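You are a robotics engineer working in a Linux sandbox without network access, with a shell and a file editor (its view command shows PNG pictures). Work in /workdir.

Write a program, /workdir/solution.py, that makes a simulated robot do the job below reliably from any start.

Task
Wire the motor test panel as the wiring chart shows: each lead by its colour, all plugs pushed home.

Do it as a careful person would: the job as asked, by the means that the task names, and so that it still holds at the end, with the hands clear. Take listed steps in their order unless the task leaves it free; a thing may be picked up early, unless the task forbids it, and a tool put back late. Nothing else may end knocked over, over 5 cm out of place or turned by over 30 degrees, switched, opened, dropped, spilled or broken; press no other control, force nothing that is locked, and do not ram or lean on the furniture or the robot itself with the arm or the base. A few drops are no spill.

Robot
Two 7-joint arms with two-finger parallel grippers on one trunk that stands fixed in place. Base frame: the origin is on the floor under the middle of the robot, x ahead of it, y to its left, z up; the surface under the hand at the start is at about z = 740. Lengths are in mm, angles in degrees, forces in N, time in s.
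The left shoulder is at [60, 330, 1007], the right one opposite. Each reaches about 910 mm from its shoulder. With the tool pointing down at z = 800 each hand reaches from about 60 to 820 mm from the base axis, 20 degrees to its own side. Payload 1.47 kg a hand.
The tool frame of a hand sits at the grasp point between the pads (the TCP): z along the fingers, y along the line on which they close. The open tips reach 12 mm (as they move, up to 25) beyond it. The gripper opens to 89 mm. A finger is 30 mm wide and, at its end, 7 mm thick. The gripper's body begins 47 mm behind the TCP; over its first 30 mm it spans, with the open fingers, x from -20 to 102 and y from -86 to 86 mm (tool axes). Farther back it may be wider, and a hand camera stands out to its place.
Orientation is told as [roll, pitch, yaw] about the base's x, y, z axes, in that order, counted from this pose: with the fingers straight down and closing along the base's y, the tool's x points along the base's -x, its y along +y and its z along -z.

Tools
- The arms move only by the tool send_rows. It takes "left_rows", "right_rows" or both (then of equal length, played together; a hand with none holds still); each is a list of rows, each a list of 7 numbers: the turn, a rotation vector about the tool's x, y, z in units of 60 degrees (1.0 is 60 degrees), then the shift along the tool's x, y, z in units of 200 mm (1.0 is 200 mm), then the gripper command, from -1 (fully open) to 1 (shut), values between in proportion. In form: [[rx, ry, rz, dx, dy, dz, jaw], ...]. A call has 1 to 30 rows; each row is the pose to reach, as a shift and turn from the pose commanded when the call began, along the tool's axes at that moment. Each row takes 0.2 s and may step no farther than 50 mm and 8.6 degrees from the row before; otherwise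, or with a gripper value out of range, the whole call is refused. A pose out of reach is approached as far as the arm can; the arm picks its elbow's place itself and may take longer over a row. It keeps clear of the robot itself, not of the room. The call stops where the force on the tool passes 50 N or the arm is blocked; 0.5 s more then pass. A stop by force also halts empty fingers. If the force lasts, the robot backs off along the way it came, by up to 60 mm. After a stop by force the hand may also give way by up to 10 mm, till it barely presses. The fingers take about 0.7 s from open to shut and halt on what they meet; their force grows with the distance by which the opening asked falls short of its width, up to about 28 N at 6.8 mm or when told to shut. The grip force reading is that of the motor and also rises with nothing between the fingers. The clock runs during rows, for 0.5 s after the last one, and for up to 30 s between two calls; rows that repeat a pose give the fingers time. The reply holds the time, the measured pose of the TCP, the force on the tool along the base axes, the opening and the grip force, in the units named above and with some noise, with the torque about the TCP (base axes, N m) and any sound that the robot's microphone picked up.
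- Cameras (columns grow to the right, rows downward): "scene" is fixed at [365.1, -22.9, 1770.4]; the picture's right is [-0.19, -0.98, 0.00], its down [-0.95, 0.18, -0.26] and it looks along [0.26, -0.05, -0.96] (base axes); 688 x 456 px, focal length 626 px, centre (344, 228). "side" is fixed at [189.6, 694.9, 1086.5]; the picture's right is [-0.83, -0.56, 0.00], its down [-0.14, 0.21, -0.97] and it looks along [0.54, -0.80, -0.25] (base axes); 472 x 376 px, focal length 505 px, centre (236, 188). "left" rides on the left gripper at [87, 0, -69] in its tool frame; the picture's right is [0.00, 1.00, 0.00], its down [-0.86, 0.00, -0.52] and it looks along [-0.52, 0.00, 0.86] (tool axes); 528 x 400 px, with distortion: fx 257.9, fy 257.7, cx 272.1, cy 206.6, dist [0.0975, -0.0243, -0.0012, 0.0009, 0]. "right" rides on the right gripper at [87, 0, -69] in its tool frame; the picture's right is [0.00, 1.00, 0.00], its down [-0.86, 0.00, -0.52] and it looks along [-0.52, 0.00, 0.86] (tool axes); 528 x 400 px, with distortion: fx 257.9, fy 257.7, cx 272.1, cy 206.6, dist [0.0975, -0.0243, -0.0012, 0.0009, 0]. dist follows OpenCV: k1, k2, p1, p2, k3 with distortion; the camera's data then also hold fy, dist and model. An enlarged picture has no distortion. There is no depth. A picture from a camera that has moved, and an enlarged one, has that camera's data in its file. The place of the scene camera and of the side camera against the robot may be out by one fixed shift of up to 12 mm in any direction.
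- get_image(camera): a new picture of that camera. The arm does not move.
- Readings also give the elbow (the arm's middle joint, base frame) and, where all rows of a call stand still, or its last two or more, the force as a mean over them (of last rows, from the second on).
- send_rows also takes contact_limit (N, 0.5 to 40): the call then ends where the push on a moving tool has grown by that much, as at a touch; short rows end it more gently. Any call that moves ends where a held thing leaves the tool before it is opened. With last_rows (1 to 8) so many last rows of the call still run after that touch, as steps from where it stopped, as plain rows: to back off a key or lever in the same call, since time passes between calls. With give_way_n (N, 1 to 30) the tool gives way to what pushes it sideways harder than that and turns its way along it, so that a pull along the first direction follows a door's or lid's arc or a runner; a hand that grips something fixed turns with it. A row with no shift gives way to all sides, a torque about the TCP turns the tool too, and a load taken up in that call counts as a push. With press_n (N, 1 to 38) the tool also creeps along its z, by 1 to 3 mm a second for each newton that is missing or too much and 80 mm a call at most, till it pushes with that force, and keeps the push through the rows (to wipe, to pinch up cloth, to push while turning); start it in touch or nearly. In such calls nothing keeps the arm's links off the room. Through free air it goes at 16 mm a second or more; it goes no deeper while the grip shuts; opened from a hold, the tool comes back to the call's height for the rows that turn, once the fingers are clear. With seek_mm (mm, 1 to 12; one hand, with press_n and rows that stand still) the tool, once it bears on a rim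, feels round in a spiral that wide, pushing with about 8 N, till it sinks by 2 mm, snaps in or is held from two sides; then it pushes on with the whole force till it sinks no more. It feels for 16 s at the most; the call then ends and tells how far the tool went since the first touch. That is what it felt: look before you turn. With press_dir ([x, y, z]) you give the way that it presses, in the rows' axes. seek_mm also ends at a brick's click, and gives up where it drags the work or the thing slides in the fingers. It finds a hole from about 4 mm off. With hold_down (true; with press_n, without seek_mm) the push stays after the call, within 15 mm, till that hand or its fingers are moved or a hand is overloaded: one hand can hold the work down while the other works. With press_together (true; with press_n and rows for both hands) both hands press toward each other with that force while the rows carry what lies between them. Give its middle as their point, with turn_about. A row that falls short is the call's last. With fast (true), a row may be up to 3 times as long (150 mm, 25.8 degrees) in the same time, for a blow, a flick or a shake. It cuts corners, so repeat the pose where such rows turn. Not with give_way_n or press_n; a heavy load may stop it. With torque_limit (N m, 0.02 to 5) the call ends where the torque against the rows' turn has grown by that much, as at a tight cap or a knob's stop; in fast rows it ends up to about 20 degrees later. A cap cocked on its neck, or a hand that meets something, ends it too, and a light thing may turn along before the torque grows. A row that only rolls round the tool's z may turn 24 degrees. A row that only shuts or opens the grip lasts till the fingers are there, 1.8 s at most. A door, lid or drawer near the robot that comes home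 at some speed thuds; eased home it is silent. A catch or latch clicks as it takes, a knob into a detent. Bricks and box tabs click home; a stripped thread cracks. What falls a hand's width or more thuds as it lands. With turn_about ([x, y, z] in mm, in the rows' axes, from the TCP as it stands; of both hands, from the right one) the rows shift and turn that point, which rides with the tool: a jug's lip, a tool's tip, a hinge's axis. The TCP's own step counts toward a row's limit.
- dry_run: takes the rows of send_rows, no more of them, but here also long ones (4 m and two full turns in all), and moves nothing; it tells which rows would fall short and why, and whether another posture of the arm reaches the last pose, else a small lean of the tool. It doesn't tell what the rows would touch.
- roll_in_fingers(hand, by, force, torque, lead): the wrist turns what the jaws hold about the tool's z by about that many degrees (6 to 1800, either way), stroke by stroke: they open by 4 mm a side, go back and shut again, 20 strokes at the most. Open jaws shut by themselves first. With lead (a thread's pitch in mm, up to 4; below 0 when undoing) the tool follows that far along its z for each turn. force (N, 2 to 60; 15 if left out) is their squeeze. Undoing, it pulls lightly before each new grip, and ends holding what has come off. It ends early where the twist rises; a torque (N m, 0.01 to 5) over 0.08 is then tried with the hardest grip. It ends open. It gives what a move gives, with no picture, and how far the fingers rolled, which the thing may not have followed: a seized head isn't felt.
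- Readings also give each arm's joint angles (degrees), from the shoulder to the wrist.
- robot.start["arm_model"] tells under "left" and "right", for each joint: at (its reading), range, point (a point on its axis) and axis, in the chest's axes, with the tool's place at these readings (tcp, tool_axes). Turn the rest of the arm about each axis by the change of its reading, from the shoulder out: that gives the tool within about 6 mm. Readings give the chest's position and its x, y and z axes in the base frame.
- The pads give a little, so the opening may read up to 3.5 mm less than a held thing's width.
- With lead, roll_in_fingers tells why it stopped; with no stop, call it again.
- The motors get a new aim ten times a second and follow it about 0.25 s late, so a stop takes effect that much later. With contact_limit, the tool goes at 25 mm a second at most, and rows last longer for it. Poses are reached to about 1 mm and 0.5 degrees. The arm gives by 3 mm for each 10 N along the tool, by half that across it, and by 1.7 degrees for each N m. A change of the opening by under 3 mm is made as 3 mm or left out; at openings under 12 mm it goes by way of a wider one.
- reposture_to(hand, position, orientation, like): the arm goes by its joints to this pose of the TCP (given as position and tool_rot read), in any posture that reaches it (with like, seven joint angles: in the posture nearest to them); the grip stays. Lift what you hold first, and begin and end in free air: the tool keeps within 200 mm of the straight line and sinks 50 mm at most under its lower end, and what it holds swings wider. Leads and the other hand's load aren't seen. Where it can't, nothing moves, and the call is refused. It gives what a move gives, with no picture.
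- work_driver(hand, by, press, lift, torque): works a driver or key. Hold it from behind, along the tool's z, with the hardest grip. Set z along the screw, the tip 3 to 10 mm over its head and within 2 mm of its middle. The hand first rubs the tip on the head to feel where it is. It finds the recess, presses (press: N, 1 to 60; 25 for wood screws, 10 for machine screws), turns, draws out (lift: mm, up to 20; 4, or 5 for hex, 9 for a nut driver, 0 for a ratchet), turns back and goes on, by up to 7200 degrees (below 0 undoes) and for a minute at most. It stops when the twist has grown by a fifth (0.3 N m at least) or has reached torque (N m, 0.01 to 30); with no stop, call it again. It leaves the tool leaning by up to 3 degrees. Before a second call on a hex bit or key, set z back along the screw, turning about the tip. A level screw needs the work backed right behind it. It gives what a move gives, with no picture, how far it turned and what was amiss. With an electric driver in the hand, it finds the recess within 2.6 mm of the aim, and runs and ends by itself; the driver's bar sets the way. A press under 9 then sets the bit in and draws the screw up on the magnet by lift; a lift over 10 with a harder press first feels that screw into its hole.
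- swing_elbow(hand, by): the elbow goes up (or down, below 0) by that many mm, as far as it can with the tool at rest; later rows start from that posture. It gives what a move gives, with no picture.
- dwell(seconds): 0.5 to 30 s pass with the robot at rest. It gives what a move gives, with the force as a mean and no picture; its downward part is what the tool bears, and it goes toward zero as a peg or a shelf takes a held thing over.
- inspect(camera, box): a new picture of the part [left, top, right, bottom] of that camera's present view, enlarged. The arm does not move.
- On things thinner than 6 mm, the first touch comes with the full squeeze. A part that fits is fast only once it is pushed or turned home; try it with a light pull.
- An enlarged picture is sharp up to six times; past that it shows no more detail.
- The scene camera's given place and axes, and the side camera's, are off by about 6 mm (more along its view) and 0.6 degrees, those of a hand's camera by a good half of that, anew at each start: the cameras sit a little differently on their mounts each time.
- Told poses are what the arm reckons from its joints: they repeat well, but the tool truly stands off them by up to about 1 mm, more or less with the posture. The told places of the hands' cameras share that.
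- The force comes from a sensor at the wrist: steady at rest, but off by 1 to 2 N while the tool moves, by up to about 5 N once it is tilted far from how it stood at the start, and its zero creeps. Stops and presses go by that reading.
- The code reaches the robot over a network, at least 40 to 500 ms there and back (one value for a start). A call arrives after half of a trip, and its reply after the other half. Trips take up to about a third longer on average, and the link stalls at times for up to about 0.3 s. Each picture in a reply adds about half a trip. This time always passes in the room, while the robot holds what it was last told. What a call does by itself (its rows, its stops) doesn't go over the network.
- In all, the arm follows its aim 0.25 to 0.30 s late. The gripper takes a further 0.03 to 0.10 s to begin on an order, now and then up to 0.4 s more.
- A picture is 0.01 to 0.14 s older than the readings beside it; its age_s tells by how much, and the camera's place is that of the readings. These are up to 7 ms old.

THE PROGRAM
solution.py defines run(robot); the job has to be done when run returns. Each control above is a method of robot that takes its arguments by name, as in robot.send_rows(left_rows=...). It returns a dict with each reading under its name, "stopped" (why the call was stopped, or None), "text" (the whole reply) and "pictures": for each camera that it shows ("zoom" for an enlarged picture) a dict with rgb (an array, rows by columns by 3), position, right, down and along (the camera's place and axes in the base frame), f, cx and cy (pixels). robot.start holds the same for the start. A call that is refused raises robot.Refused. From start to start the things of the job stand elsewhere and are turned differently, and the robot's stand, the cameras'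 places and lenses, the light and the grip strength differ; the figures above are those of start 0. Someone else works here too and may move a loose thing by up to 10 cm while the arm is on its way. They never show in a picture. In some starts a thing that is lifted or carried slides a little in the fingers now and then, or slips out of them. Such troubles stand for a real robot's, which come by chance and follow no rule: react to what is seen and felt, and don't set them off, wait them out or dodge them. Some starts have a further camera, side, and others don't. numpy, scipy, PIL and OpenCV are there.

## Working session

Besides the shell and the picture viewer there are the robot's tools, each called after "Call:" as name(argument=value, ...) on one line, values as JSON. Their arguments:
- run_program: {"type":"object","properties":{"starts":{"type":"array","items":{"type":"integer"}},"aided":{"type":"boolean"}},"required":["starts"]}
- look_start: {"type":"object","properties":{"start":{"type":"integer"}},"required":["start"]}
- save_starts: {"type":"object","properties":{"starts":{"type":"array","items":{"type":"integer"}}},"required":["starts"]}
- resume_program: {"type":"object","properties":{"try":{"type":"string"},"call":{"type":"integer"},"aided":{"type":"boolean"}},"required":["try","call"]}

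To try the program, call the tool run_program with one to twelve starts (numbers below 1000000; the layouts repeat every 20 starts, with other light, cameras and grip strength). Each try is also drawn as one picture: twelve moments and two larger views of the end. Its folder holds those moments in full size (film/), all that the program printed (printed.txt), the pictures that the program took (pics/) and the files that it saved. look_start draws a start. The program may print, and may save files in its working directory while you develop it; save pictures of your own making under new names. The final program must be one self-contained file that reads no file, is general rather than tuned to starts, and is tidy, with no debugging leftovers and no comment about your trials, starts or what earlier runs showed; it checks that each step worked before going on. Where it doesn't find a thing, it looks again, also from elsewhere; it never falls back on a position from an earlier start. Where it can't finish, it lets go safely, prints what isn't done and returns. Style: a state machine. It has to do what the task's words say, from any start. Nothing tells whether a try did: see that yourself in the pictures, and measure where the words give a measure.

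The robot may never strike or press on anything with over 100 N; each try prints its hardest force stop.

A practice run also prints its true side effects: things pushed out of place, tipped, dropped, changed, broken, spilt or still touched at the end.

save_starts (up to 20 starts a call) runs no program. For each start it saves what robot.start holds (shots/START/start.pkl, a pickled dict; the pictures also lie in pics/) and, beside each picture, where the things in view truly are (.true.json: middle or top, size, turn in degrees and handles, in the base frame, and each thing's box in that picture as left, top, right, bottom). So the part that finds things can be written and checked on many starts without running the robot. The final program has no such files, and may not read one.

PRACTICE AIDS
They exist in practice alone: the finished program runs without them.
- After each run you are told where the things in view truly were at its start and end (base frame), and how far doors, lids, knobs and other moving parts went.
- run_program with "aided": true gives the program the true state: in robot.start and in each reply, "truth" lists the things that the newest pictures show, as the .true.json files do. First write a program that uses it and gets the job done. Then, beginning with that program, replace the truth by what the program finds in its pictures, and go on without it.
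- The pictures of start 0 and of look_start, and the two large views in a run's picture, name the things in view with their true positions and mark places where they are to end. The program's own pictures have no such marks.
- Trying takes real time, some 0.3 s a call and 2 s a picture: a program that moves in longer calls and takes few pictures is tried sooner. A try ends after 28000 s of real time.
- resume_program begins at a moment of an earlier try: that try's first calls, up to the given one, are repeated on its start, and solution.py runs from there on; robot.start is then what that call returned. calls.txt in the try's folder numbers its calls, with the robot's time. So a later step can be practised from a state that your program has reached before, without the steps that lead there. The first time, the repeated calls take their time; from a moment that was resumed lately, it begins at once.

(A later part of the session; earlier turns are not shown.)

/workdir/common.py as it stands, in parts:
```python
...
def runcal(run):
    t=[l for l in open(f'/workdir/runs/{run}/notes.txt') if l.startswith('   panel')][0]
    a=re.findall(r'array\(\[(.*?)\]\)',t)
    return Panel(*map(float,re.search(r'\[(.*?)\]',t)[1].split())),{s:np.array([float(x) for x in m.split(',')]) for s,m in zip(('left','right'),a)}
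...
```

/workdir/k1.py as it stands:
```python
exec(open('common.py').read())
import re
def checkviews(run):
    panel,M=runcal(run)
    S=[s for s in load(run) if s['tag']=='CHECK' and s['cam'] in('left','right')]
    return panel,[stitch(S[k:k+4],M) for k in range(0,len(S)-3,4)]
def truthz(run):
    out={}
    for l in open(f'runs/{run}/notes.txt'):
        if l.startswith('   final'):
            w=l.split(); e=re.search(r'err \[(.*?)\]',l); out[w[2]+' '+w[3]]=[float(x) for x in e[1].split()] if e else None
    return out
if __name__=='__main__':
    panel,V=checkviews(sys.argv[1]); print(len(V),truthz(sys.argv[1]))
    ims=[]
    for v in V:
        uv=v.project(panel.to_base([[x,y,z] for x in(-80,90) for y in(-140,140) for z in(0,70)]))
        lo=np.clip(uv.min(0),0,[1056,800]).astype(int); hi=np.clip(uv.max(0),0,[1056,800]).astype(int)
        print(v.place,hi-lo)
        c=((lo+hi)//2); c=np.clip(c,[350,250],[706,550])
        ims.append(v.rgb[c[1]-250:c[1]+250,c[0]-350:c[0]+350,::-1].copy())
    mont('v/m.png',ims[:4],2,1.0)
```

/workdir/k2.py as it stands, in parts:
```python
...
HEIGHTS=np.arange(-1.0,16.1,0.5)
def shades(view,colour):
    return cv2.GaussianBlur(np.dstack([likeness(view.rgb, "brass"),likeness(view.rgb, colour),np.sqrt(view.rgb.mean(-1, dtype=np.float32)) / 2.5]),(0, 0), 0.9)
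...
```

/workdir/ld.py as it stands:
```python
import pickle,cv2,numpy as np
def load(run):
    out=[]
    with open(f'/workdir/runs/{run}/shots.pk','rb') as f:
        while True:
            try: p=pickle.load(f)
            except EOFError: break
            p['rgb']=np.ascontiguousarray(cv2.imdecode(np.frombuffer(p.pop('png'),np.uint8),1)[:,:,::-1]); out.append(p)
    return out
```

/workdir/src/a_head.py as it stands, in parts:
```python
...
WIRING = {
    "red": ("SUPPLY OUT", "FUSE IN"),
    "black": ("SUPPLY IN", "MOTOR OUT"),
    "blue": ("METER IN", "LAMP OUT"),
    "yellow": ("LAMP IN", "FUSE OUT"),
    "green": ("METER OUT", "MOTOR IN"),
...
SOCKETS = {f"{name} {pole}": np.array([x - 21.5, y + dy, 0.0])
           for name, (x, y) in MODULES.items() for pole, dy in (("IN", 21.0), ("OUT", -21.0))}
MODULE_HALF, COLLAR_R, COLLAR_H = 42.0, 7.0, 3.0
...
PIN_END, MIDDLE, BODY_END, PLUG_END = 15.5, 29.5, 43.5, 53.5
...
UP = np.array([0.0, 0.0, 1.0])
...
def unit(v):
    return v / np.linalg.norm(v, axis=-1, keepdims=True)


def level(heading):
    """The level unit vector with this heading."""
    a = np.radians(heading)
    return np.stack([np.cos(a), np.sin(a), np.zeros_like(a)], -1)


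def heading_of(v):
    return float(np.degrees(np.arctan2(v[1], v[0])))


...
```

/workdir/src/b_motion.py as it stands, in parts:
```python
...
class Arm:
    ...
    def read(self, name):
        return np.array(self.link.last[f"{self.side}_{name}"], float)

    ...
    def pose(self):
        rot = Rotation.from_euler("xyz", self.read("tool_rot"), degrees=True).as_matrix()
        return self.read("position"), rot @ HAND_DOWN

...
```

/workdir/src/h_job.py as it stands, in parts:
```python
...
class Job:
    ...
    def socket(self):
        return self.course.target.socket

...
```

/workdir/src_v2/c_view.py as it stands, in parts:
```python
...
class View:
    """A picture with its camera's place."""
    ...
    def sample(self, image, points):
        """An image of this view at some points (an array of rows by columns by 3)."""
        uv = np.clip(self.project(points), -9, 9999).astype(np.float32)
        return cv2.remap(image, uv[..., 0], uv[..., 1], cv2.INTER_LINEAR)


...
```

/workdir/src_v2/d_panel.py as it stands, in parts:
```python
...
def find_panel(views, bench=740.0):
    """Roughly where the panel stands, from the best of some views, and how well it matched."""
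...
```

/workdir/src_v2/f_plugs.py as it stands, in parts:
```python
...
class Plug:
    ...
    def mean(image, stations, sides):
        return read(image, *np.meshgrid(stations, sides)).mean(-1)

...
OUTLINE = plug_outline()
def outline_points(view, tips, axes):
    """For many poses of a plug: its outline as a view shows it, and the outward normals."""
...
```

```bash
cd /workdir && cat > k3.py <<'EOF'
exec(open('k2.py').read().split("if __name__")[0])
def profile2(view,image,socket,W):
    sight=unit(view.place-socket); side=unit(np.cross(UP,sight))
    slips=np.arange(-2.5,2.6,0.5)
    rises=np.arange(slips[0]+HEIGHTS[0],slips[-1]+HEIGHTS[-1]+0.1,0.5)
    def step(points,normals,band): return view.sample(image,points-band*normals)-view.sample(image,points+band*normals)
    at=(socket+slips[:,None,None]*side+rises[:,None]*UP).reshape(-1,3)
    points,normals=outline_points(view,at-UP*PIN_END,np.tile(-UP,(len(at),1)))
    M=0
    for band in (0.5,1.0):
        s=step(points,normals,band)
        M=M+np.tanh(1.3*np.clip(s[...,1],-0.2,1)+0.4*np.abs(s[...,2])*(band<0.6))/2
    rays=level(heading_of(sight)+np.arange(-80.,81,16))
    at=(socket+slips[:,None,None]*side+slips[:,None]*UP).reshape(-1,1,3)
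    rim=np.tanh(-0.5*step(at+COLLAR_R*rays-UP*COLLAR_H,rays,0.9)[...,2]).mean(-1).reshape(len(slips),-1)
    rim-=0.015*(slips[:,None]**2+slips**2)
    rim=rim-rim.max(); out=[]
    for w in W:
        weight=OUTLINE[:,6]*np.array(w)[OUTLINE[:,5].astype(int)]; weight/=weight.sum()
        body=(M@weight).reshape(len(slips),-1)
        out.append([(rim+body[:,k:k+len(slips)]).max() for k in range(len(HEIGHTS))])
    return np.array(out)
W=[(0,1,1,1),(0,1,0,1),(0,1,0,3),(0,1,.5,2)]
R=[]
for run in sys.argv[1:]:
    panel,V=checkviews(run); T=truthz(run); V=[v for v in V if v.axes[2,2]>-0.85]
    for c,ns in WIRING.items():
        I=[shades(v,c) for v in V]
        for n in ns:
            P=np.array([profile2(v,im,panel.socket(n),W) for v,im in zip(V,I)])
            e=T.get(n); t=(-e[2]-(785-panel.origin[2])) if e and abs(e[0])+abs(e[1])<4 else np.nan
            R.append((n,t,P))
pickle.dump(R,open('k3.pk','wb'))
for n in SOCKETS:
    print(n,'truth',np.array([t for m,t,P in R if m==n]))
    for k,w in enumerate(W):
        for name,sel in (('all',slice(None)),('two',[0,3])):
            tot=[(np.maximum(P[sel,k],0)**2).mean(0)**.5 for m,t,P in R if m==n]
            print('    ',w,name,np.array([HEIGHTS[x.argmax()] for x in tot])-[t for m,t,P in R if m==n],np.array([x.max() for x in tot]))
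EOF
python3 k3.py 018_start0 018_start1 018_start2 018_start3 018_start7 018_start13
```

```text
Traceback (most recent call last):
  File "/workdir/k3.py", line 1, in <module>
    exec(open('k2.py').read().split("if __name__")[0])
    ~~~~^^^^^^^^^^^^^^^^^^^^^^^^^^^^^^^^^^^^^^^^^^^^^^
  File "<string>", line 1
    exec(open('k1.py').read().split("
                                    ^
SyntaxError: unterminated string literal (detected at line 1)
```

```bash
cd /workdir && sed -i "1s/.*/from k1 import */" k2.py && sed -i "1s/.*/from k2 import */" k3.py && python3 k3.py 018_start0 018_start1 018_start2 018_start3 018_start7 018_start13
```

```text
LAMP IN truth [1. 4. 3. 4. 2. 4.]
     (0, 1, 1, 1) all [-2.  -1.  -1.5 -1.  -1.5 -2. ] [0.59 0.47 0.56 0.42 0.64 0.51]
     (0, 1, 1, 1) two [-2.  -1.5 -1.5 -1.5 -1.5 -2. ] [0.61 0.45 0.6  0.43 0.62 0.53]
     (0, 1, 0, 1) all [-1.5 -1.  -1.  -1.  -1.5 -2. ] [0.59 0.48 0.58 0.52 0.67 0.53]
     (0, 1, 0, 1) two [-1.5 -1.  -1.  -0.  -1.  -2. ] [0.6  0.44 0.61 0.52 0.67 0.56]
     (0, 1, 0, 3) all [-1.5 -1.  -1.  -0.5 -1.5 -2.5] [0.57 0.44 0.55 0.48 0.63 0.49]
     (0, 1, 0, 3) two [-1.5 -1.  -1.  -0.5 -1.  -2.5] [0.56 0.4  0.6  0.5  0.62 0.54]
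     (0, 1, 0.5, 2) all [-2.  -1.  -1.5 -1.  -1.5 -2. ] [0.58 0.45 0.55 0.45 0.63 0.5 ]
     (0, 1, 0.5, 2) two [-2.  -1.  -1.5 -1.  -1.5 -2. ] [0.58 0.42 0.59 0.46 0.61 0.53]
LAMP OUT truth [ 4. nan  1.  4.  4.  4.]
     (0, 1, 1, 1) all [ 0.5  nan -0.  -0.5 -0.  -0. ] [0.43 0.06 0.44 0.47 0.51 0.41]
     (0, 1, 1, 1) two [-0.5  nan -0.5 -0.5  0.5 -0. ] [0.31 0.07 0.45 0.4  0.52 0.37]
     (0, 1, 0, 1) all [-1.   nan -1.  -1.  -1.5 -1. ] [0.48 0.06 0.53 0.57 0.59 0.46]
     (0, 1, 0, 1) two [-1.   nan -1.5 -1.5 -1.  -0.5] [0.45 0.07 0.57 0.51 0.62 0.42]
     (0, 1, 0, 3) all [-1.   nan -1.  -1.  -1.5 -1. ] [0.47 0.06 0.54 0.58 0.57 0.46]
     (0, 1, 0, 3) two [-1.   nan -1.5 -1.5 -1.  -0.5] [0.44 0.08 0.56 0.54 0.59 0.45]
     (0, 1, 0.5, 2) all [-0.5  nan -1.  -1.  -1.  -1. ] [0.44 0.06 0.48 0.52 0.52 0.42]
     (0, 1, 0.5, 2) two [-1.   nan -1.  -1.  -0.5 -0. ] [0.38 0.07 0.5  0.47 0.54 0.41]
SUPPLY IN truth [4. 0. 4. 1. 4. 0.]
     (0, 1, 1, 1) all [-5. -1. -5. -2. -5. -1.] [0.48 0.53 0.57 0.51 0.46 0.53]
     (0, 1, 1, 1) two [-5.  -1.  -5.  -2.  -0.5  0.5] [0.5  0.43 0.6  0.53 0.44 0.5 ]
     (0, 1, 0, 1) all [-1.  -1.  -1.5 -0.  -1.5 -1. ] [0.71 0.66 0.72 0.59 0.61 0.68]
     (0, 1, 0, 1) two [-1.5 -1.  -2.  -0.  -0.5 -0. ] [0.67 0.48 0.75 0.58 0.63 0.68]
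     (0, 1, 0, 3) all [-1.  -1.  -1.5 -0.  -2.  -1. ] [0.74 0.69 0.7  0.66 0.6  0.7 ]
     (0, 1, 0, 3) two [-1.  11.  -1.5 -0.  -0.5 -0. ] [0.68 0.58 0.74 0.59 0.61 0.71]
     (0, 1, 0.5, 2) all [-1.  -1.  -1.5 -0.  -1.5 -1. ] [0.6  0.61 0.57 0.52 0.49 0.6 ]
     (0, 1, 0.5, 2) two [-1.  11.  -1.5 -0.  -0.5 -0. ] [0.57 0.47 0.6  0.46 0.53 0.6 ]
SUPPLY OUT truth [5. 2. 3. 5. 4. 0.]
     (0, 1, 1, 1) all [-1.  -0.5 -1.5 -1.  -0.5 -1. ] [0.44 0.32 0.36 0.32 0.36 0.45]
     (0, 1, 1, 1) two [-0.5 -0.5 -1.  -0.5 -1.   2.5] [0.46 0.36 0.3  0.27 0.35 0.44]
     (0, 1, 0, 1) all [-1.5 -1.5 -1.5 -1.  -3.5 -1. ] [0.65 0.37 0.54 0.47 0.45 0.62]
     (0, 1, 0, 1) two [-1.  -0.5 -1.  -0.5 -2.5 -1. ] [0.68 0.26 0.51 0.37 0.45 0.59]
     (0, 1, 0, 3) all [-1.5 -1.5 -1.5 -1.  -3.5 -1. ] [0.6  0.36 0.53 0.5  0.42 0.6 ]
     (0, 1, 0, 3) two [-1. -0. -1. -1. -3. -1.] [0.63 0.29 0.54 0.42 0.46 0.55]
     (0, 1, 0.5, 2) all [-1.5 -1.  -1.5 -1.  -1.  -1. ] [0.53 0.34 0.45 0.42 0.38 0.53]
     (0, 1, 0.5, 2) two [-1.  -0.5 -1.  -1.  -3.  -1. ] [0.55 0.31 0.43 0.35 0.39 0.48]
METER IN truth [4. 6. 1. 4. 4. 0.]
     (0, 1, 1, 1) all [-0.5 -0.5 -1.5 -0.  -1.  -1. ] [0.59 0.46 0.51 0.4  0.47 0.58]
     (0, 1, 1, 1) two [-0.5 -0.5 -0.5 -0.5 -1.  -1. ] [0.55 0.42 0.46 0.33 0.42 0.49]
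     (0, 1, 0, 1) all [-0.5 -0.5 -1.   0.5 -1.  -1. ] [0.64 0.51 0.57 0.44 0.53 0.58]
     (0, 1, 0, 1) two [-0.5 -0.5 -1.   1.5 -1.  -1. ] [0.58 0.49 0.57 0.36 0.5  0.55]
     (0, 1, 0, 3) all [-0.5 -0.5 -1.   1.  -1.  -1. ] [0.62 0.49 0.57 0.47 0.5  0.55]
     (0, 1, 0, 3) two [-0.5 -0.5 -1.   0.5 -1.  -0.5] [0.57 0.49 0.61 0.41 0.48 0.53]
     (0, 1, 0.5, 2) all [-0.5 -0.5 -1.   0.5 -1.  -1. ] [0.6  0.47 0.53 0.43 0.49 0.56]
     (0, 1, 0.5, 2) two [-0.5 -0.5 -1.   0.5 -1.  -1. ] [0.56 0.46 0.53 0.36 0.44 0.51]
METER OUT truth [4. 2. 4. 4. 4. 4.]
     (0, 1, 1, 1) all [ 0.   0.5 -1.  -0.5  0.5  0.5] [0.65 0.57 0.53 0.58 0.53 0.54]
     (0, 1, 1, 1) two [ 0.   0.5 -0.5 -0.5  1.  -0. ] [0.68 0.58 0.53 0.56 0.5  0.54]
     (0, 1, 0, 1) all [-0.5 -0.5 -1.  -1.  -0.5 -1. ] [0.7  0.62 0.62 0.62 0.65 0.58]
     (0, 1, 0, 1) two [-0.5 -0.  -0.5 -1.  -0.  -1. ] [0.71 0.63 0.64 0.61 0.63 0.52]
     (0, 1, 0, 3) all [-0.5 -0.5 -1.  -1.  -0.5 -1. ] [0.67 0.61 0.6  0.61 0.63 0.56]
     (0, 1, 0, 3) two [-0.5 -0.  -0.5 -1.5 -0.  -1. ] [0.67 0.62 0.6  0.59 0.63 0.49]
     (0, 1, 0.5, 2) all [-0.5 -0.  -1.  -0.5 -0.  -0.5] [0.65 0.58 0.57 0.59 0.57 0.53]
     (0, 1, 0.5, 2) two [-0.5 -0.  -0.5 -1.5  0.5 -0.5] [0.66 0.6  0.57 0.57 0.56 0.5 ]
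MOTOR IN truth [4. 2. 0. 4. 1. 4.]
     (0, 1, 1, 1) all [-1.5 -2.  -1.  -1.5 -0.5  0.5] [0.69 0.59 0.65 0.69 0.67 0.6 ]
     (0, 1, 1, 1) two [-1.5 -2.5 -1.  -1.5 -0.5 -0. ] [0.72 0.61 0.67 0.71 0.7  0.64]
     (0, 1, 0, 1) all [-1.5 -2.  -1.  -1.5 -0.5 -1. ] [0.71 0.66 0.66 0.72 0.71 0.68]
     (0, 1, 0, 1) two [-1.  -2.  -1.  -1.5 -0.5 -1. ] [0.72 0.68 0.66 0.73 0.72 0.72]
     (0, 1, 0, 3) all [-1.5 -2.  -1.  -1.5 -0.5 -1. ] [0.68 0.64 0.65 0.69 0.7  0.66]
     (0, 1, 0, 3) two [-1.5 -2.  -1.  -1.5 -0.5 -1. ] [0.7  0.65 0.66 0.7  0.71 0.7 ]
     (0, 1, 0.5, 2) all [-1.5 -2.  -1.  -1.5 -0.5 -1. ] [0.68 0.61 0.65 0.69 0.69 0.61]
     (0, 1, 0.5, 2) two [-1.5 -2.5 -1.  -1.5 -0.5 -0.5] [0.71 0.63 0.66 0.71 0.7  0.66]
MOTOR OUT truth [4. 5. 3. 4. 3. 5.]
     (0, 1, 1, 1) all [ 1.5  0.5 -0.   0.5  1.   0.5] [0.59 0.68 0.65 0.75 0.69 0.52]
     (0, 1, 1, 1) two [ 1.5 -0.  -0.   0.5  1.  -0. ] [0.65 0.78 0.71 0.79 0.68 0.51]
     (0, 1, 0, 1) all [-2.  -1.  -0.5 -0.5 -0.5 -0. ] [0.56 0.71 0.65 0.79 0.75 0.48]
     (0, 1, 0, 1) two [-1.5 -1.  -0.5 -0.5 -1.   4. ] [0.62 0.81 0.72 0.83 0.72 0.48]
     (0, 1, 0, 3) all [-1.  -0.5 -0.5 -0.5 -0.5 -0. ] [0.5  0.73 0.68 0.79 0.74 0.54]
     (0, 1, 0, 3) two [-1.  -0.5 -0.5 -1.  -1.  -0.5] [0.53 0.79 0.76 0.83 0.7  0.49]
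     (0, 1, 0.5, 2) all [ 1.  -0.  -0.5 -0.  -0.  -0. ] [0.52 0.69 0.65 0.75 0.69 0.52]
     (0, 1, 0.5, 2) two [ 0.5 -0.  -0.5 -0.  -0.  -0.5] [0.55 0.78 0.72 0.79 0.64 0.48]
FUSE IN truth [5. 4. 5. 4. 4. 4.]
     (0, 1, 1, 1) all [-0.5 -1.5 -1.  -1.5 -1.  -1. ] [0.54 0.67 0.7  0.63 0.76 0.61]
     (0, 1, 1, 1) two [-0.5 -1.  -1.  -1.5 -1.  -1. ] [0.58 0.74 0.73 0.64 0.79 0.68]
     (0, 1, 0, 1) all [-0.5 -1.  -0.5 -4.  -0.5 -1. ] [0.51 0.66 0.72 0.61 0.79 0.62]
     (0, 1, 0, 1) two [-0.5 -0.5 -0.5 -4.  -0.5 -1. ] [0.51 0.75 0.77 0.63 0.82 0.7 ]
     (0, 1, 0, 3) all [-0.5 -1.  -0.5 -4.  -0.5 -0.5] [0.59 0.63 0.69 0.51 0.78 0.63]
     (0, 1, 0, 3) two [-0.5 -1.  -0.5 -4.5 -0.5 -1. ] [0.6  0.72 0.73 0.52 0.81 0.72]
     (0, 1, 0.5, 2) all [-0.5 -1.  -1.  -1.5 -0.5 -0.5] [0.56 0.64 0.68 0.54 0.77 0.62]
     (0, 1, 0.5, 2) two [-0.5 -1.  -1.  -2.  -0.5 -1. ] [0.59 0.72 0.72 0.53 0.79 0.7 ]
FUSE OUT truth [5. 4. 4. 0. 4. 0.]
     (0, 1, 1, 1) all [ 0.  -1.  -0.  -0.5 -0.  -1. ] [0.66 0.61 0.67 0.7  0.69 0.61]
     (0, 1, 1, 1) two [ 0.  -1.  -0.5 -0.5 -0.  -0.5] [0.7  0.69 0.71 0.75 0.73 0.63]
     (0, 1, 0, 1) all [-0.5 -1.5 -0.5 -1.  -0.5 -1. ] [0.68 0.63 0.66 0.69 0.71 0.64]
     (0, 1, 0, 1) two [-0.5 -1.  -0.  -1.  -0.5 -1. ] [0.72 0.69 0.69 0.73 0.74 0.67]
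     (0, 1, 0, 3) all [-0.5 -1.5 -0.5 -1.  -0.5 -1. ] [0.66 0.61 0.64 0.66 0.69 0.64]
     (0, 1, 0, 3) two [-0.5 -1.5 -0.  -0.5 -0.5 -1. ] [0.71 0.66 0.66 0.7  0.73 0.66]
     (0, 1, 0.5, 2) all [-0.5 -1.  -0.  -0.5 -0.  -1. ] [0.65 0.6  0.65 0.68 0.67 0.62]
     (0, 1, 0.5, 2) two [-0.5 -1.  -0.  -0.5 -0.5 -1. ] [0.7  0.67 0.68 0.72 0.71 0.64]
```

```bash
cd /workdir && cat > k4.py <<'EOF'
from k2 import *
src=open('k3.py').read(); exec(src[src.index('def profile2'):src.index('W=[')])
W=[(0,1,.3,1.5)]
for run in sys.argv[1:]:
    panel,M=runcal(run)
    V=[View(s,M[s['cam']]) for s in load(run) if s['tag']=='SURVEY' and s['cam'] in('left','right')][:8]
    V=[v for v in V if v.axes[2,2]>-0.85]
    out=[]
    for c,ns in WIRING.items():
        I=[shades(v,c) for v in V]
        for n in ns:
            P=np.array([profile2(v,im,panel.socket(n),W)[0] for v,im in zip(V,I)])
            out.append((np.maximum(P,0)**2).mean(0).max()**.5)
    print(run,len(V),'empty',np.array(out))
    try: panel,V=checkviews(run)
    except Exception: continue
    if not V: continue
    V=[V[k] for k in (0,2,4,6)]
    for c in WIRING:
        I=[shades(v,c) for v in V]; out=[]
        for n in sum(WIRING.values(),()):
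            P=np.array([profile2(v,im,panel.socket(n),W)[0] for v,im in zip(V,I)])
            out.append((np.maximum(P,0)**2).mean(0).max()**.5)
        print('   %-7s'%c,np.array(out))
EOF
python3 k4.py 018_start0 018_start1 018_start2 018_start3 018_start7 018_start13 018_start4 018_start5 018_start9
```

```text
018_start0 2 empty [0.09 0.07 0.23 0.22 0.11 0.12 0.1  0.06 0.08 0.07]
   red     [0.55 0.55 0.18 0.14 0.12 0.1  0.09 0.09 0.1  0.13]
   black   [0.45 0.25 0.65 0.51 0.34 0.28 0.21 0.17 0.28 0.31]
   blue    [0.19 0.12 0.21 0.16 0.61 0.45 0.09 0.11 0.12 0.13]
   yellow  [0.15 0.16 0.19 0.22 0.12 0.13 0.56 0.63 0.12 0.13]
   green   [0.14 0.16 0.19 0.15 0.15 0.14 0.11 0.11 0.66 0.68]
018_start1 2 empty [0.08 0.06 0.22 0.2  0.1  0.11 0.08 0.07 0.08 0.07]
   red     [0.35 0.62 0.13 0.13 0.09 0.1  0.08 0.12 0.1  0.14]
   black   [0.3  0.23 0.61 0.65 0.3  0.16 0.23 0.16 0.25 0.32]
   blue    [0.15 0.14 0.15 0.18 0.51 0.06 0.08 0.1  0.16 0.12]
   yellow  [0.16 0.13 0.14 0.15 0.14 0.11 0.48 0.58 0.12 0.13]
   green   [0.1  0.15 0.14 0.15 0.16 0.06 0.07 0.1  0.6  0.61]
018_start2 2 empty [0.1  0.08 0.19 0.15 0.11 0.1  0.11 0.07 0.09 0.07]
   red     [0.52 0.68 0.18 0.24 0.13 0.11 0.09 0.08 0.12 0.12]
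   black   [0.37 0.3  0.62 0.65 0.39 0.33 0.16 0.11 0.39 0.28]
   blue    [0.12 0.15 0.2  0.14 0.56 0.49 0.09 0.1  0.12 0.12]
   yellow  [0.15 0.15 0.17 0.15 0.15 0.11 0.57 0.62 0.14 0.13]
   green   [0.13 0.15 0.18 0.15 0.13 0.15 0.09 0.1  0.56 0.66]
018_start3 2 empty [0.09 0.08 0.15 0.21 0.13 0.09 0.11 0.02 0.08 0.11]
   red     [0.44 0.56 0.16 0.17 0.12 0.11 0.08 0.09 0.09 0.13]
   black   [0.37 0.3  0.53 0.73 0.27 0.27 0.16 0.16 0.3  0.3 ]
   blue    [0.16 0.13 0.19 0.18 0.43 0.53 0.08 0.1  0.13 0.13]
   yellow  [0.16 0.14 0.23 0.2  0.09 0.12 0.46 0.68 0.13 0.13]
   green   [0.14 0.22 0.2  0.2  0.11 0.16 0.08 0.1  0.6  0.68]
018_start7 2 empty [0.09 0.09 0.16 0.16 0.1  0.06 0.04 0.04 0.07 0.08]
   red     [0.44 0.77 0.14 0.15 0.13 0.12 0.1  0.11 0.12 0.15]
   black   [0.32 0.45 0.53 0.66 0.31 0.42 0.22 0.17 0.35 0.36]
   blue    [0.13 0.2  0.14 0.17 0.5  0.55 0.1  0.11 0.13 0.14]
   yellow  [0.18 0.2  0.15 0.17 0.14 0.14 0.64 0.7  0.16 0.16]
   green   [0.22 0.2  0.23 0.17 0.17 0.13 0.1  0.1  0.59 0.69]
018_start13 2 empty [0.09 0.07 0.21 0.17 0.1  0.1  0.08 0.05 0.09 0.07]
   red     [0.55 0.6  0.17 0.14 0.11 0.08 0.08 0.08 0.1  0.11]
   black   [0.37 0.26 0.63 0.46 0.33 0.3  0.21 0.13 0.35 0.23]
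   blue    [0.12 0.12 0.15 0.15 0.54 0.39 0.08 0.08 0.15 0.12]
   yellow  [0.12 0.12 0.15 0.11 0.11 0.13 0.5  0.62 0.12 0.09]
   green   [0.12 0.13 0.15 0.13 0.14 0.09 0.08 0.09 0.53 0.63]
018_start4 2 empty [0.08 0.08 0.26 0.17 0.09 0.12 0.09 0.06 0.07 0.06]
018_start5 2 empty [0.09 0.08 0.31 0.17 0.12 0.11 0.09 0.08 0.08 0.06]
018_start9 2 empty [0.08 0.07 0.26 0.2  0.13 0.11 0.1  0.08 0.09 0.07]
```

```bash
cd /workdir && cat > an2.py <<'EOF'
import re,glob,sys,numpy as np
np.set_printoptions(precision=0,suppress=True)
R=[]
for f in sorted(glob.glob(f'runs/{sys.argv[1]}_*/notes.txt')):
    land=None; ok=False
    for l in open(f):
        if l.startswith('   plan'):
            m=re.search(r'None (\w+ \w+) \(array\(\[(.*?)\]\), (-?\d+)\)',l)
            if ok and land is not None:
                p=re.search(r'\) \[(.*?)\] (\S+) ->',l); at=np.array([float(x) for x in p[1].split()]); h=float(p[2])
                a=np.radians(land[1]); d=at-land[0]; al=d[0]*np.cos(a)+d[1]*np.sin(a); ac=-d[0]*np.sin(a)+d[1]*np.cos(a)
                dh=(h-land[1]+180)%360-180
                print(f[5:17],land[2],land[0],land[1],'along %.0f across %.0f dh %.0f z %.0f'%(al,ac,dh,at[2]),'LAY' in l); R.append((al,ac,dh))
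            ok=False; land=(np.array([float(x) for x in m[2].split(',')]),float(m[3]),m[1]) if m else None
        if l.startswith('   released'): ok=True
R=np.array(R); print(np.median(R,0),np.percentile(np.abs(R-np.median(R,0)),[50,90],axis=0))
EOF
python3 an2.py 018; cat p2.py p1.py
```

```text
018_start0/n SUPPLY OUT [ 516. -354.  746.] -120.0 along -137 across 39 dh -13 z 748 False
018_start0/n MOTOR OUT [470. 328. 746.] 110.0 along -119 across -42 dh 7 z 747 False
018_start0/n METER IN [ 362. -222.  746.] -160.0 along -136 across -35 dh 17 z 747 False
018_start0/n FUSE OUT [470. 228. 746.] 110.0 along -118 across -6 dh -26 z 747 False
018_start0/n METER OUT [ 346. -206.  746.] -170.0 along -86 across -32 dh 6 z 747 False
018_start1/n FUSE IN [ 317. -413.  745.] -120.0 along -71 across -48 dh -7 z 746 False
018_start1/n MOTOR OUT [315. 251. 745.] 120.0 along -128 across 43 dh -15 z 746 False
018_start1/n LAMP IN [246. -27. 745.] -170.0 along -170 across 20 dh 63 z 746 False
018_start1/n METER OUT [ 246. -257.  745.] -170.0 along -127 across -35 dh 22 z 746 True
018_start12/ FUSE IN [ 265. -328.  746.] -130.0 along -155 across -39 dh 6 z 746 False
018_start12/ SUPPLY IN [414. 294. 746.] 120.0 along -162 across -28 dh -18 z 747 False
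018_start12/ METER IN [ 261. -223.  746.] -160.0 along -156 across -44 dh 24 z 746 True
018_start12/ LAMP IN [320. 309. 746.] 140.0 along -133 across 72 dh 21 z 747 False
018_start12/ METER OUT [ 245. -206.  746.] -170.0 along -144 across -38 dh 28 z 747 True
018_start13/ SUPPLY OUT [ 323. -226.  745.] -140.0 along -144 across -22 dh 9 z 746 False
018_start13/ SUPPLY IN [414. 344. 745.] 120.0 along -127 across 1 dh -10 z 746 True
018_start13/ METER IN [ 262. -173.  745.] -160.0 along -51 across -39 dh -1 z 746 True
018_start13/ FUSE OUT [264. 217. 745.] 130.0 along -122 across -39 dh 9 z 746 False
018_start13/ METER OUT [ 288. -270.  745.] -150.0 along -77 across -58 dh 3 z 745 False
018_start2/n FUSE IN [ 315. -262.  746.] -120.0 along -150 across -43 dh 14 z 747 False
018_start2/n MOTOR OUT [315. 403. 746.] 120.0 along -156 across 54 dh -14 z 746 False
018_start2/n METER IN [ 287. -178.  746.] -150.0 along -114 across -52 dh -24 z 747 False
018_start2/n FUSE OUT [429. 344. 746.] 100.0 along -98 across -17 dh 13 z 749 True
018_start2/n METER OUT [ 415. -348.  746.] -120.0 along -261 across 20 dh -14 z 748 True
018_start3/n SUPPLY OUT [ 321. -226.  746.] -140.0 along -112 across 40 dh -12 z 747 False
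018_start3/n MOTOR OUT [315. 352. 746.] 120.0 along -202 across -41 dh 11 z 747 False
018_start3/n METER IN [245.   8. 746.] 170.0 along -169 across -21 dh -64 z 747 False
018_start3/n LAMP IN [261. 255. 746.] 160.0 along -168 across 38 dh -13 z 746 False
018_start3/n METER OUT [ 245. -155.  746.] -170.0 along -101 across -64 dh -12 z 747 False
018_start4/n SUPPLY OUT [ 415. -369.  745.] -130.0 along -146 across -65 dh -92 z 746 False
018_start4/n SUPPLY IN [372. 166. 745.] 140.0 along -175 across 53 dh -22 z 748 True
018_start4/n METER IN [ 337. -328.  745.] -150.0 along -86 across -31 dh -17 z 746 False
018_start4/n FUSE OUT [315. 117. 745.] 130.0 along -94 across -17 dh 85 z 746 True
018_start5/n SUPPLY OUT [ 418. -305.  746.] -120.0 along -109 across 39 dh -24 z 747 False
018_start5/n MOTOR OUT [368. 377. 746.] 110.0 along -145 across 47 dh -4 z 747 False
018_start5/n METER IN [ 247. -116.  746.] -170.0 along -104 across -27 dh 21 z 747 False
018_start5/n FUSE OUT [369. 277. 746.] 110.0 along -116 across -41 dh 21 z 753 True
018_start7/n SUPPLY OUT [ 422. -177.  746.] -140.0 along -128 across 54 dh -11 z 748 False
018_start7/n MOTOR OUT [413. 401. 746.] 120.0 along -200 across -18 dh 22 z 749 True
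018_start7/n METER IN [345.  57. 746.] 170.0 along -180 across -8 dh -80 z 747 False
018_start7/n METER OUT [ 387. -221.  746.] -150.0 along -203 across 7 dh 2 z 747 False
018_start7/n FUSE OUT [364. 266. 746.] 130.0 along -126 across -44 dh 23 z 748 True
018_start9/n FUSE IN [ 315. -276.  746.] -130.0 along -99 across 30 dh -7 z 747 False
018_start9/n METER IN [ 337. -227.  746.] -150.0 along -83 across -28 dh 2 z 746 False
018_start9/n LAMP IN [296.  75. 746.] -170.0 along -97 across 35 dh -11 z 746 False
018_start9/n METER OUT [ 372. -320.  746.] -140.0 along -211 across 30 dh -7 z 747 True
[-128.  -21.   -2.] [[27. 23. 13.]
 [73. 66. 46.]]
exec(open('p1.py').read().split("if __name__")[0])
def homes(arms,panel):
    room=Room(panel)
    for a in arms: a.chain.wall=panel.to_base([0,RIGHT_WALL,0])[1]
    for a in arms:
        spot=a.chain.points[0]+[240,0,90]; spot[1]=max(spot[1]+a.sign*30,a.chain.wall+170)
        w,q,c=a.postures(room,np.tile(spot,(3,1)),tool_axes(-a.sign*np.array([45.,90,135]),0)); k,way=a.route(room,q,c); a.home=q[k]
        a.link.last[a.side+'_joint angles']=np.degrees(q[k])
    return [np.degrees(a.home).round() for a in arms]
def desc(pl):
    if not pl: return 'NONE'
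    s=f'{pl.arm.side[0]} a{pl.grasp.angle} c{pl.way.cost:.1f}({pl.target.cost:.1f}) {pl.target.socket}'
    if pl.place: return s+f' LAY {pl.place.middle[:2].round()} h{heading_of(pl.place.axis):.0f}'
    return s+f' lean {heading_of(pl.way.axes[-1][:,0]):.0f}'+(f' land {heading_of(pl.target.landing.axis):.0f}' if pl.target.landing else '')
if __name__=='__main__':
  for k in map(int,sys.argv[1:]):
    arms,panel,T=setup(k); print('start',k,panel.pose,homes(arms,panel)); filled=[]
    cl=lambda g:np.zeros(g.shape[:-1])
    for c,socks in WIRING.items():
        room=Room(panel,filled); plugs=[]
        for t in [t for t in T if t['name'].startswith(c)][:2]:
            a=level(t['yaw']-90); plugs.append(Plug(c,np.array(t['centre'])+a*26.5,a))
        if not plugs: continue
        t0=time.time(); tg=hoist_targets(arms,room,plugs[0],cl); t1=time.time()
        s=f'  {c:6} {plugs[0].middle[:2].round()} h{heading_of(plugs[0].axis):4.0f} ({t1-t0:.0f}s) '
        pl=plan_plug(arms,room,plugs,tg+[Target(n,cost=12) for n in socks],cl,lambda p:LEANING+FROM_ABOVE)
        s+=desc(pl)+f' ({time.time()-t1:.0f}s)'
        if pl and pl.target.landing:
            f=pl.target.socket; o=[n for n in socks if n!=f][0]
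            s+=' | '+desc(plan_plug(arms,Room(panel,filled+[f]),[landed(pl.target.landing)],[Target(o,panel.socket(f))],cl,lambda p:LEANING+FROM_ABOVE))
        print(s,flush=True); filled+=socks
exec(open('common.py').read())
import json
class FakeRobot: pass
def setup(k):
    st=pickle.load(open(f'shots/{k}/start.pkl','rb')); r=FakeRobot(); r.start=st; link=Link(r)
    L,Rr=Arm(link,'left'),Arm(link,'right'); L.other,Rr.other=Rr,L
    panel=find_panel([View(p) for p in st['pictures'].values()])[0]
    panel=Panel(round((panel.pose[0]-540)/50)*50+540,round((panel.pose[1]-20)/50)*50+20,785,0)
    T={}
    for f in glob.glob(f'shots/{k}/pics/*.true.json'):
        j=json.load(open(f)); j=j if isinstance(j,list) else j.get('things',j)
        for t in j:
            if t['name'].endswith('plug'): T[tuple(t['centre'])]=t
    return [L,Rr],panel,list(T.values())
if __name__=='__main__':
  for k in map(int,sys.argv[1:]):
    arms,panel,T=setup(k); print('start',k,panel.pose); filled=[]
    for c,socks in WIRING.items():
        for t,so in zip([t for t in T if t['name'].startswith(c)],socks):
            room=Room(panel,filled); a=level(t['yaw']-90); plug=Plug(c,np.array(t['centre'])+a*26.5,a)
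            t0=time.time(); pl=plan_insertion(arms,room,plug,so); t1=time.time()
            s=f'  {c:6} {so:10} {plug.middle[:2].round()} h{heading_of(a):.0f}: '
            if pl: s+=f'{pl.arm.side} a{pl.grasp.angle} c{pl.way.cost:.1f} ->h{heading_of(pl.way.axes[-1][:,1])+90:.0f} zmax {pl.way.places[:,2].max():.0f}'
            s+=f' ({t1-t0:.1f}s)'
            if not pl or pl.way.cost>6:
                pl=plan_laying(arms,room,plug,so,None,lambda g:np.zeros(g.shape[:-1]),[Grasp(90,MIDDLE,f) for f in(False,True)])
                s+=' LAY '+(f'{pl.arm.side} c{pl.way.cost:.1f} at {pl.place.middle[:2].round()} h{heading_of(pl.place.axis):.0f}' if pl else 'NONE')+f' ({time.time()-t1:.1f}s)'
            print(s,flush=True); filled.append(so)
```

```bash
cd /workdir && cat > k5.py <<'EOF'
exec(open('common.py').read())
for k in range(0,20):
    st=pickle.load(open(f'shots/{k}/start.pkl','rb'))
    out=[]
    for n,p in st['pictures'].items():
        pl,m=find_panel([View(p)]); out.append(f"{n} {m:.2f} {pl.pose[[0,1,3]].round() if pl else None}")
    print(k,' | '.join(out),flush=True)
EOF
python3 k5.py; grep -h "   panel" runs/018*/notes.txt | sed -E 's/\{.*\}//'
```

```text
0 scene 0.58 [636. -27.   0.] | right 0.59 [642. -27.   0.] | left 0.47 [642. -27.   0.] | side 0.39 [630. -24.   0.]
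1 scene 0.55 [537. -81.   0.] | right 0.55 [543. -84.   0.] | left 0.57 [546. -81.   0.] | side 0.44 [531. -69.   0.]
2 scene 0.56 [528.  66.   0.] | right 0.63 [543.  69.   0.] | left 0.55 [543.  75.   0.] | side 0.52 [540.  75.   0.]
3 scene 0.58 [540.  15.   0.] | right 0.55 [540.  18.   0.] | left 0.62 [540.  27.   0.] | side 0.38 [540.  27.   0.]
4 scene 0.56 [597. -75.   0.] | right 0.58 [597. -84.   0.] | left 0.63 [591. -78.   0.] | side 0.46 [597. -81.   0.]
5 scene 0.54 [540.  33.   0.] | right 0.62 [540.  24.   0.] | left 0.62 [543.  18.   0.] | side 0.55 [543.  24.   0.]
6 scene 0.52 [537.  15.   0.] | right 0.60 [543.  24.   0.] | left 0.58 [543.  21.   0.] | side 0.49 [534.  33.   0.]
7 scene 0.37 [633.  66.   0.] | right 0.52 [642.  69.   0.] | left 0.63 [639.  75.   0.] | side 0.46 [639.  69.   0.]
8 scene 0.57 [546.  27.   0.] | right 0.60 [546.  18.   0.] | left 0.58 [546.  18.   0.] | side 0.53 [537.  27.   0.]
9 scene 0.55 [585.  18.   0.] | right 0.49 [594.  18.   0.] | left 0.58 [591.  24.   0.] | side 0.47 [579.  39.   0.]
10 scene 0.50 [546.  30.   0.] | right 0.56 [540.  18.   0.] | left 0.61 [540.  24.   0.] | side 0.50 [537.  33.   0.]
11 scene 0.50 [591.  78.   0.] | right 0.61 [597.  78.   0.] | left 0.47 [588.  75.   0.] | side 0.49 [591.  75.   0.]
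12 scene 0.47 [537. -27.   0.] | right 0.37 [540. -33.   0.] | left 0.58 [540. -30.   0.] | side 0.43 [534.  -6.   0.]
13 scene 0.57 [537.  15.   0.] | right 0.53 [546.  24.   0.] | left 0.58 [546.  24.   0.] | side 0.48 [549.  21.   0.]
14 scene 0.50 [600. -24.   0.] | right 0.59 [594. -24.   0.] | left 0.62 [594. -27.   0.] | side 0.42 [591. -27.   0.]
15 scene 0.54 [528.  18.   0.] | right 0.65 [540.  24.   0.] | left 0.61 [540.  24.   0.] | side 0.62 [543.  15.   0.]
16 scene 0.52 [537.  81.   0.] | right 0.59 [543.  66.   0.] | left 0.57 [543.  69.   0.] | side 0.61 [537.  78.   0.]
17 scene 0.59 [630.  69.   0.] | right 0.44 [642.  69.   0.] | left 0.45 [642.  63.   0.] | side 0.50 [645.  69.   0.]
18 scene 0.57 [594.  66.   0.] | right 0.60 [597.  75.   0.] | left 0.66 [597.  72.   0.] | side 0.41 [573.  87.   0.]
19 scene 0.44 [588.  69.   0.] | right 0.60 [594.  69.   0.] | left 0.59 [594.  78.   0.] | side 0.45 [591.  90.   0.]
   panel [640.5 -29.3 784.9   0.1]  0.39 [10, 9, 9, 10, 10, 9, 9, 10]
   panel [540.6 -80.2 784.1   0.2]  0.18 [10, 8, 10, 10, 10, 9, 9, 10]
   panel [539.2 -30.2 784.9   0.1]  0.33 [10, 8, 10, 10, 10, 9, 10, 10]
   panel [539.8  20.8 784.2   0.2]  0.19 [10, 10, 10, 10, 10, 10, 9, 10]
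   panel [539.8  70.4 784.6  -0. ]  0.08 [10, 10, 10, 10, 10, 9, 9, 10]
   panel [539.8  20.  784.7  -0.1]  0.16 [10, 10, 9, 10, 10, 10, 10, 10]
   panel [589.8 -79.8 784.3   0. ]  0.18 [10, 9, 10, 10, 10, 10, 9, 10]
   panel [540.3  20.2 785.2   0.4]  0.38 [10, 10, 10, 10, 10, 10, 10, 10]
   panel [639.3  70.  785.1   0.2]  0.18 [10, 8, 10, 10, 10, 10, 10]
   panel [590.3  20.1 784.5  -0.1]  0.18 [10, 10, 9, 10, 10, 9, 9, 10]
```

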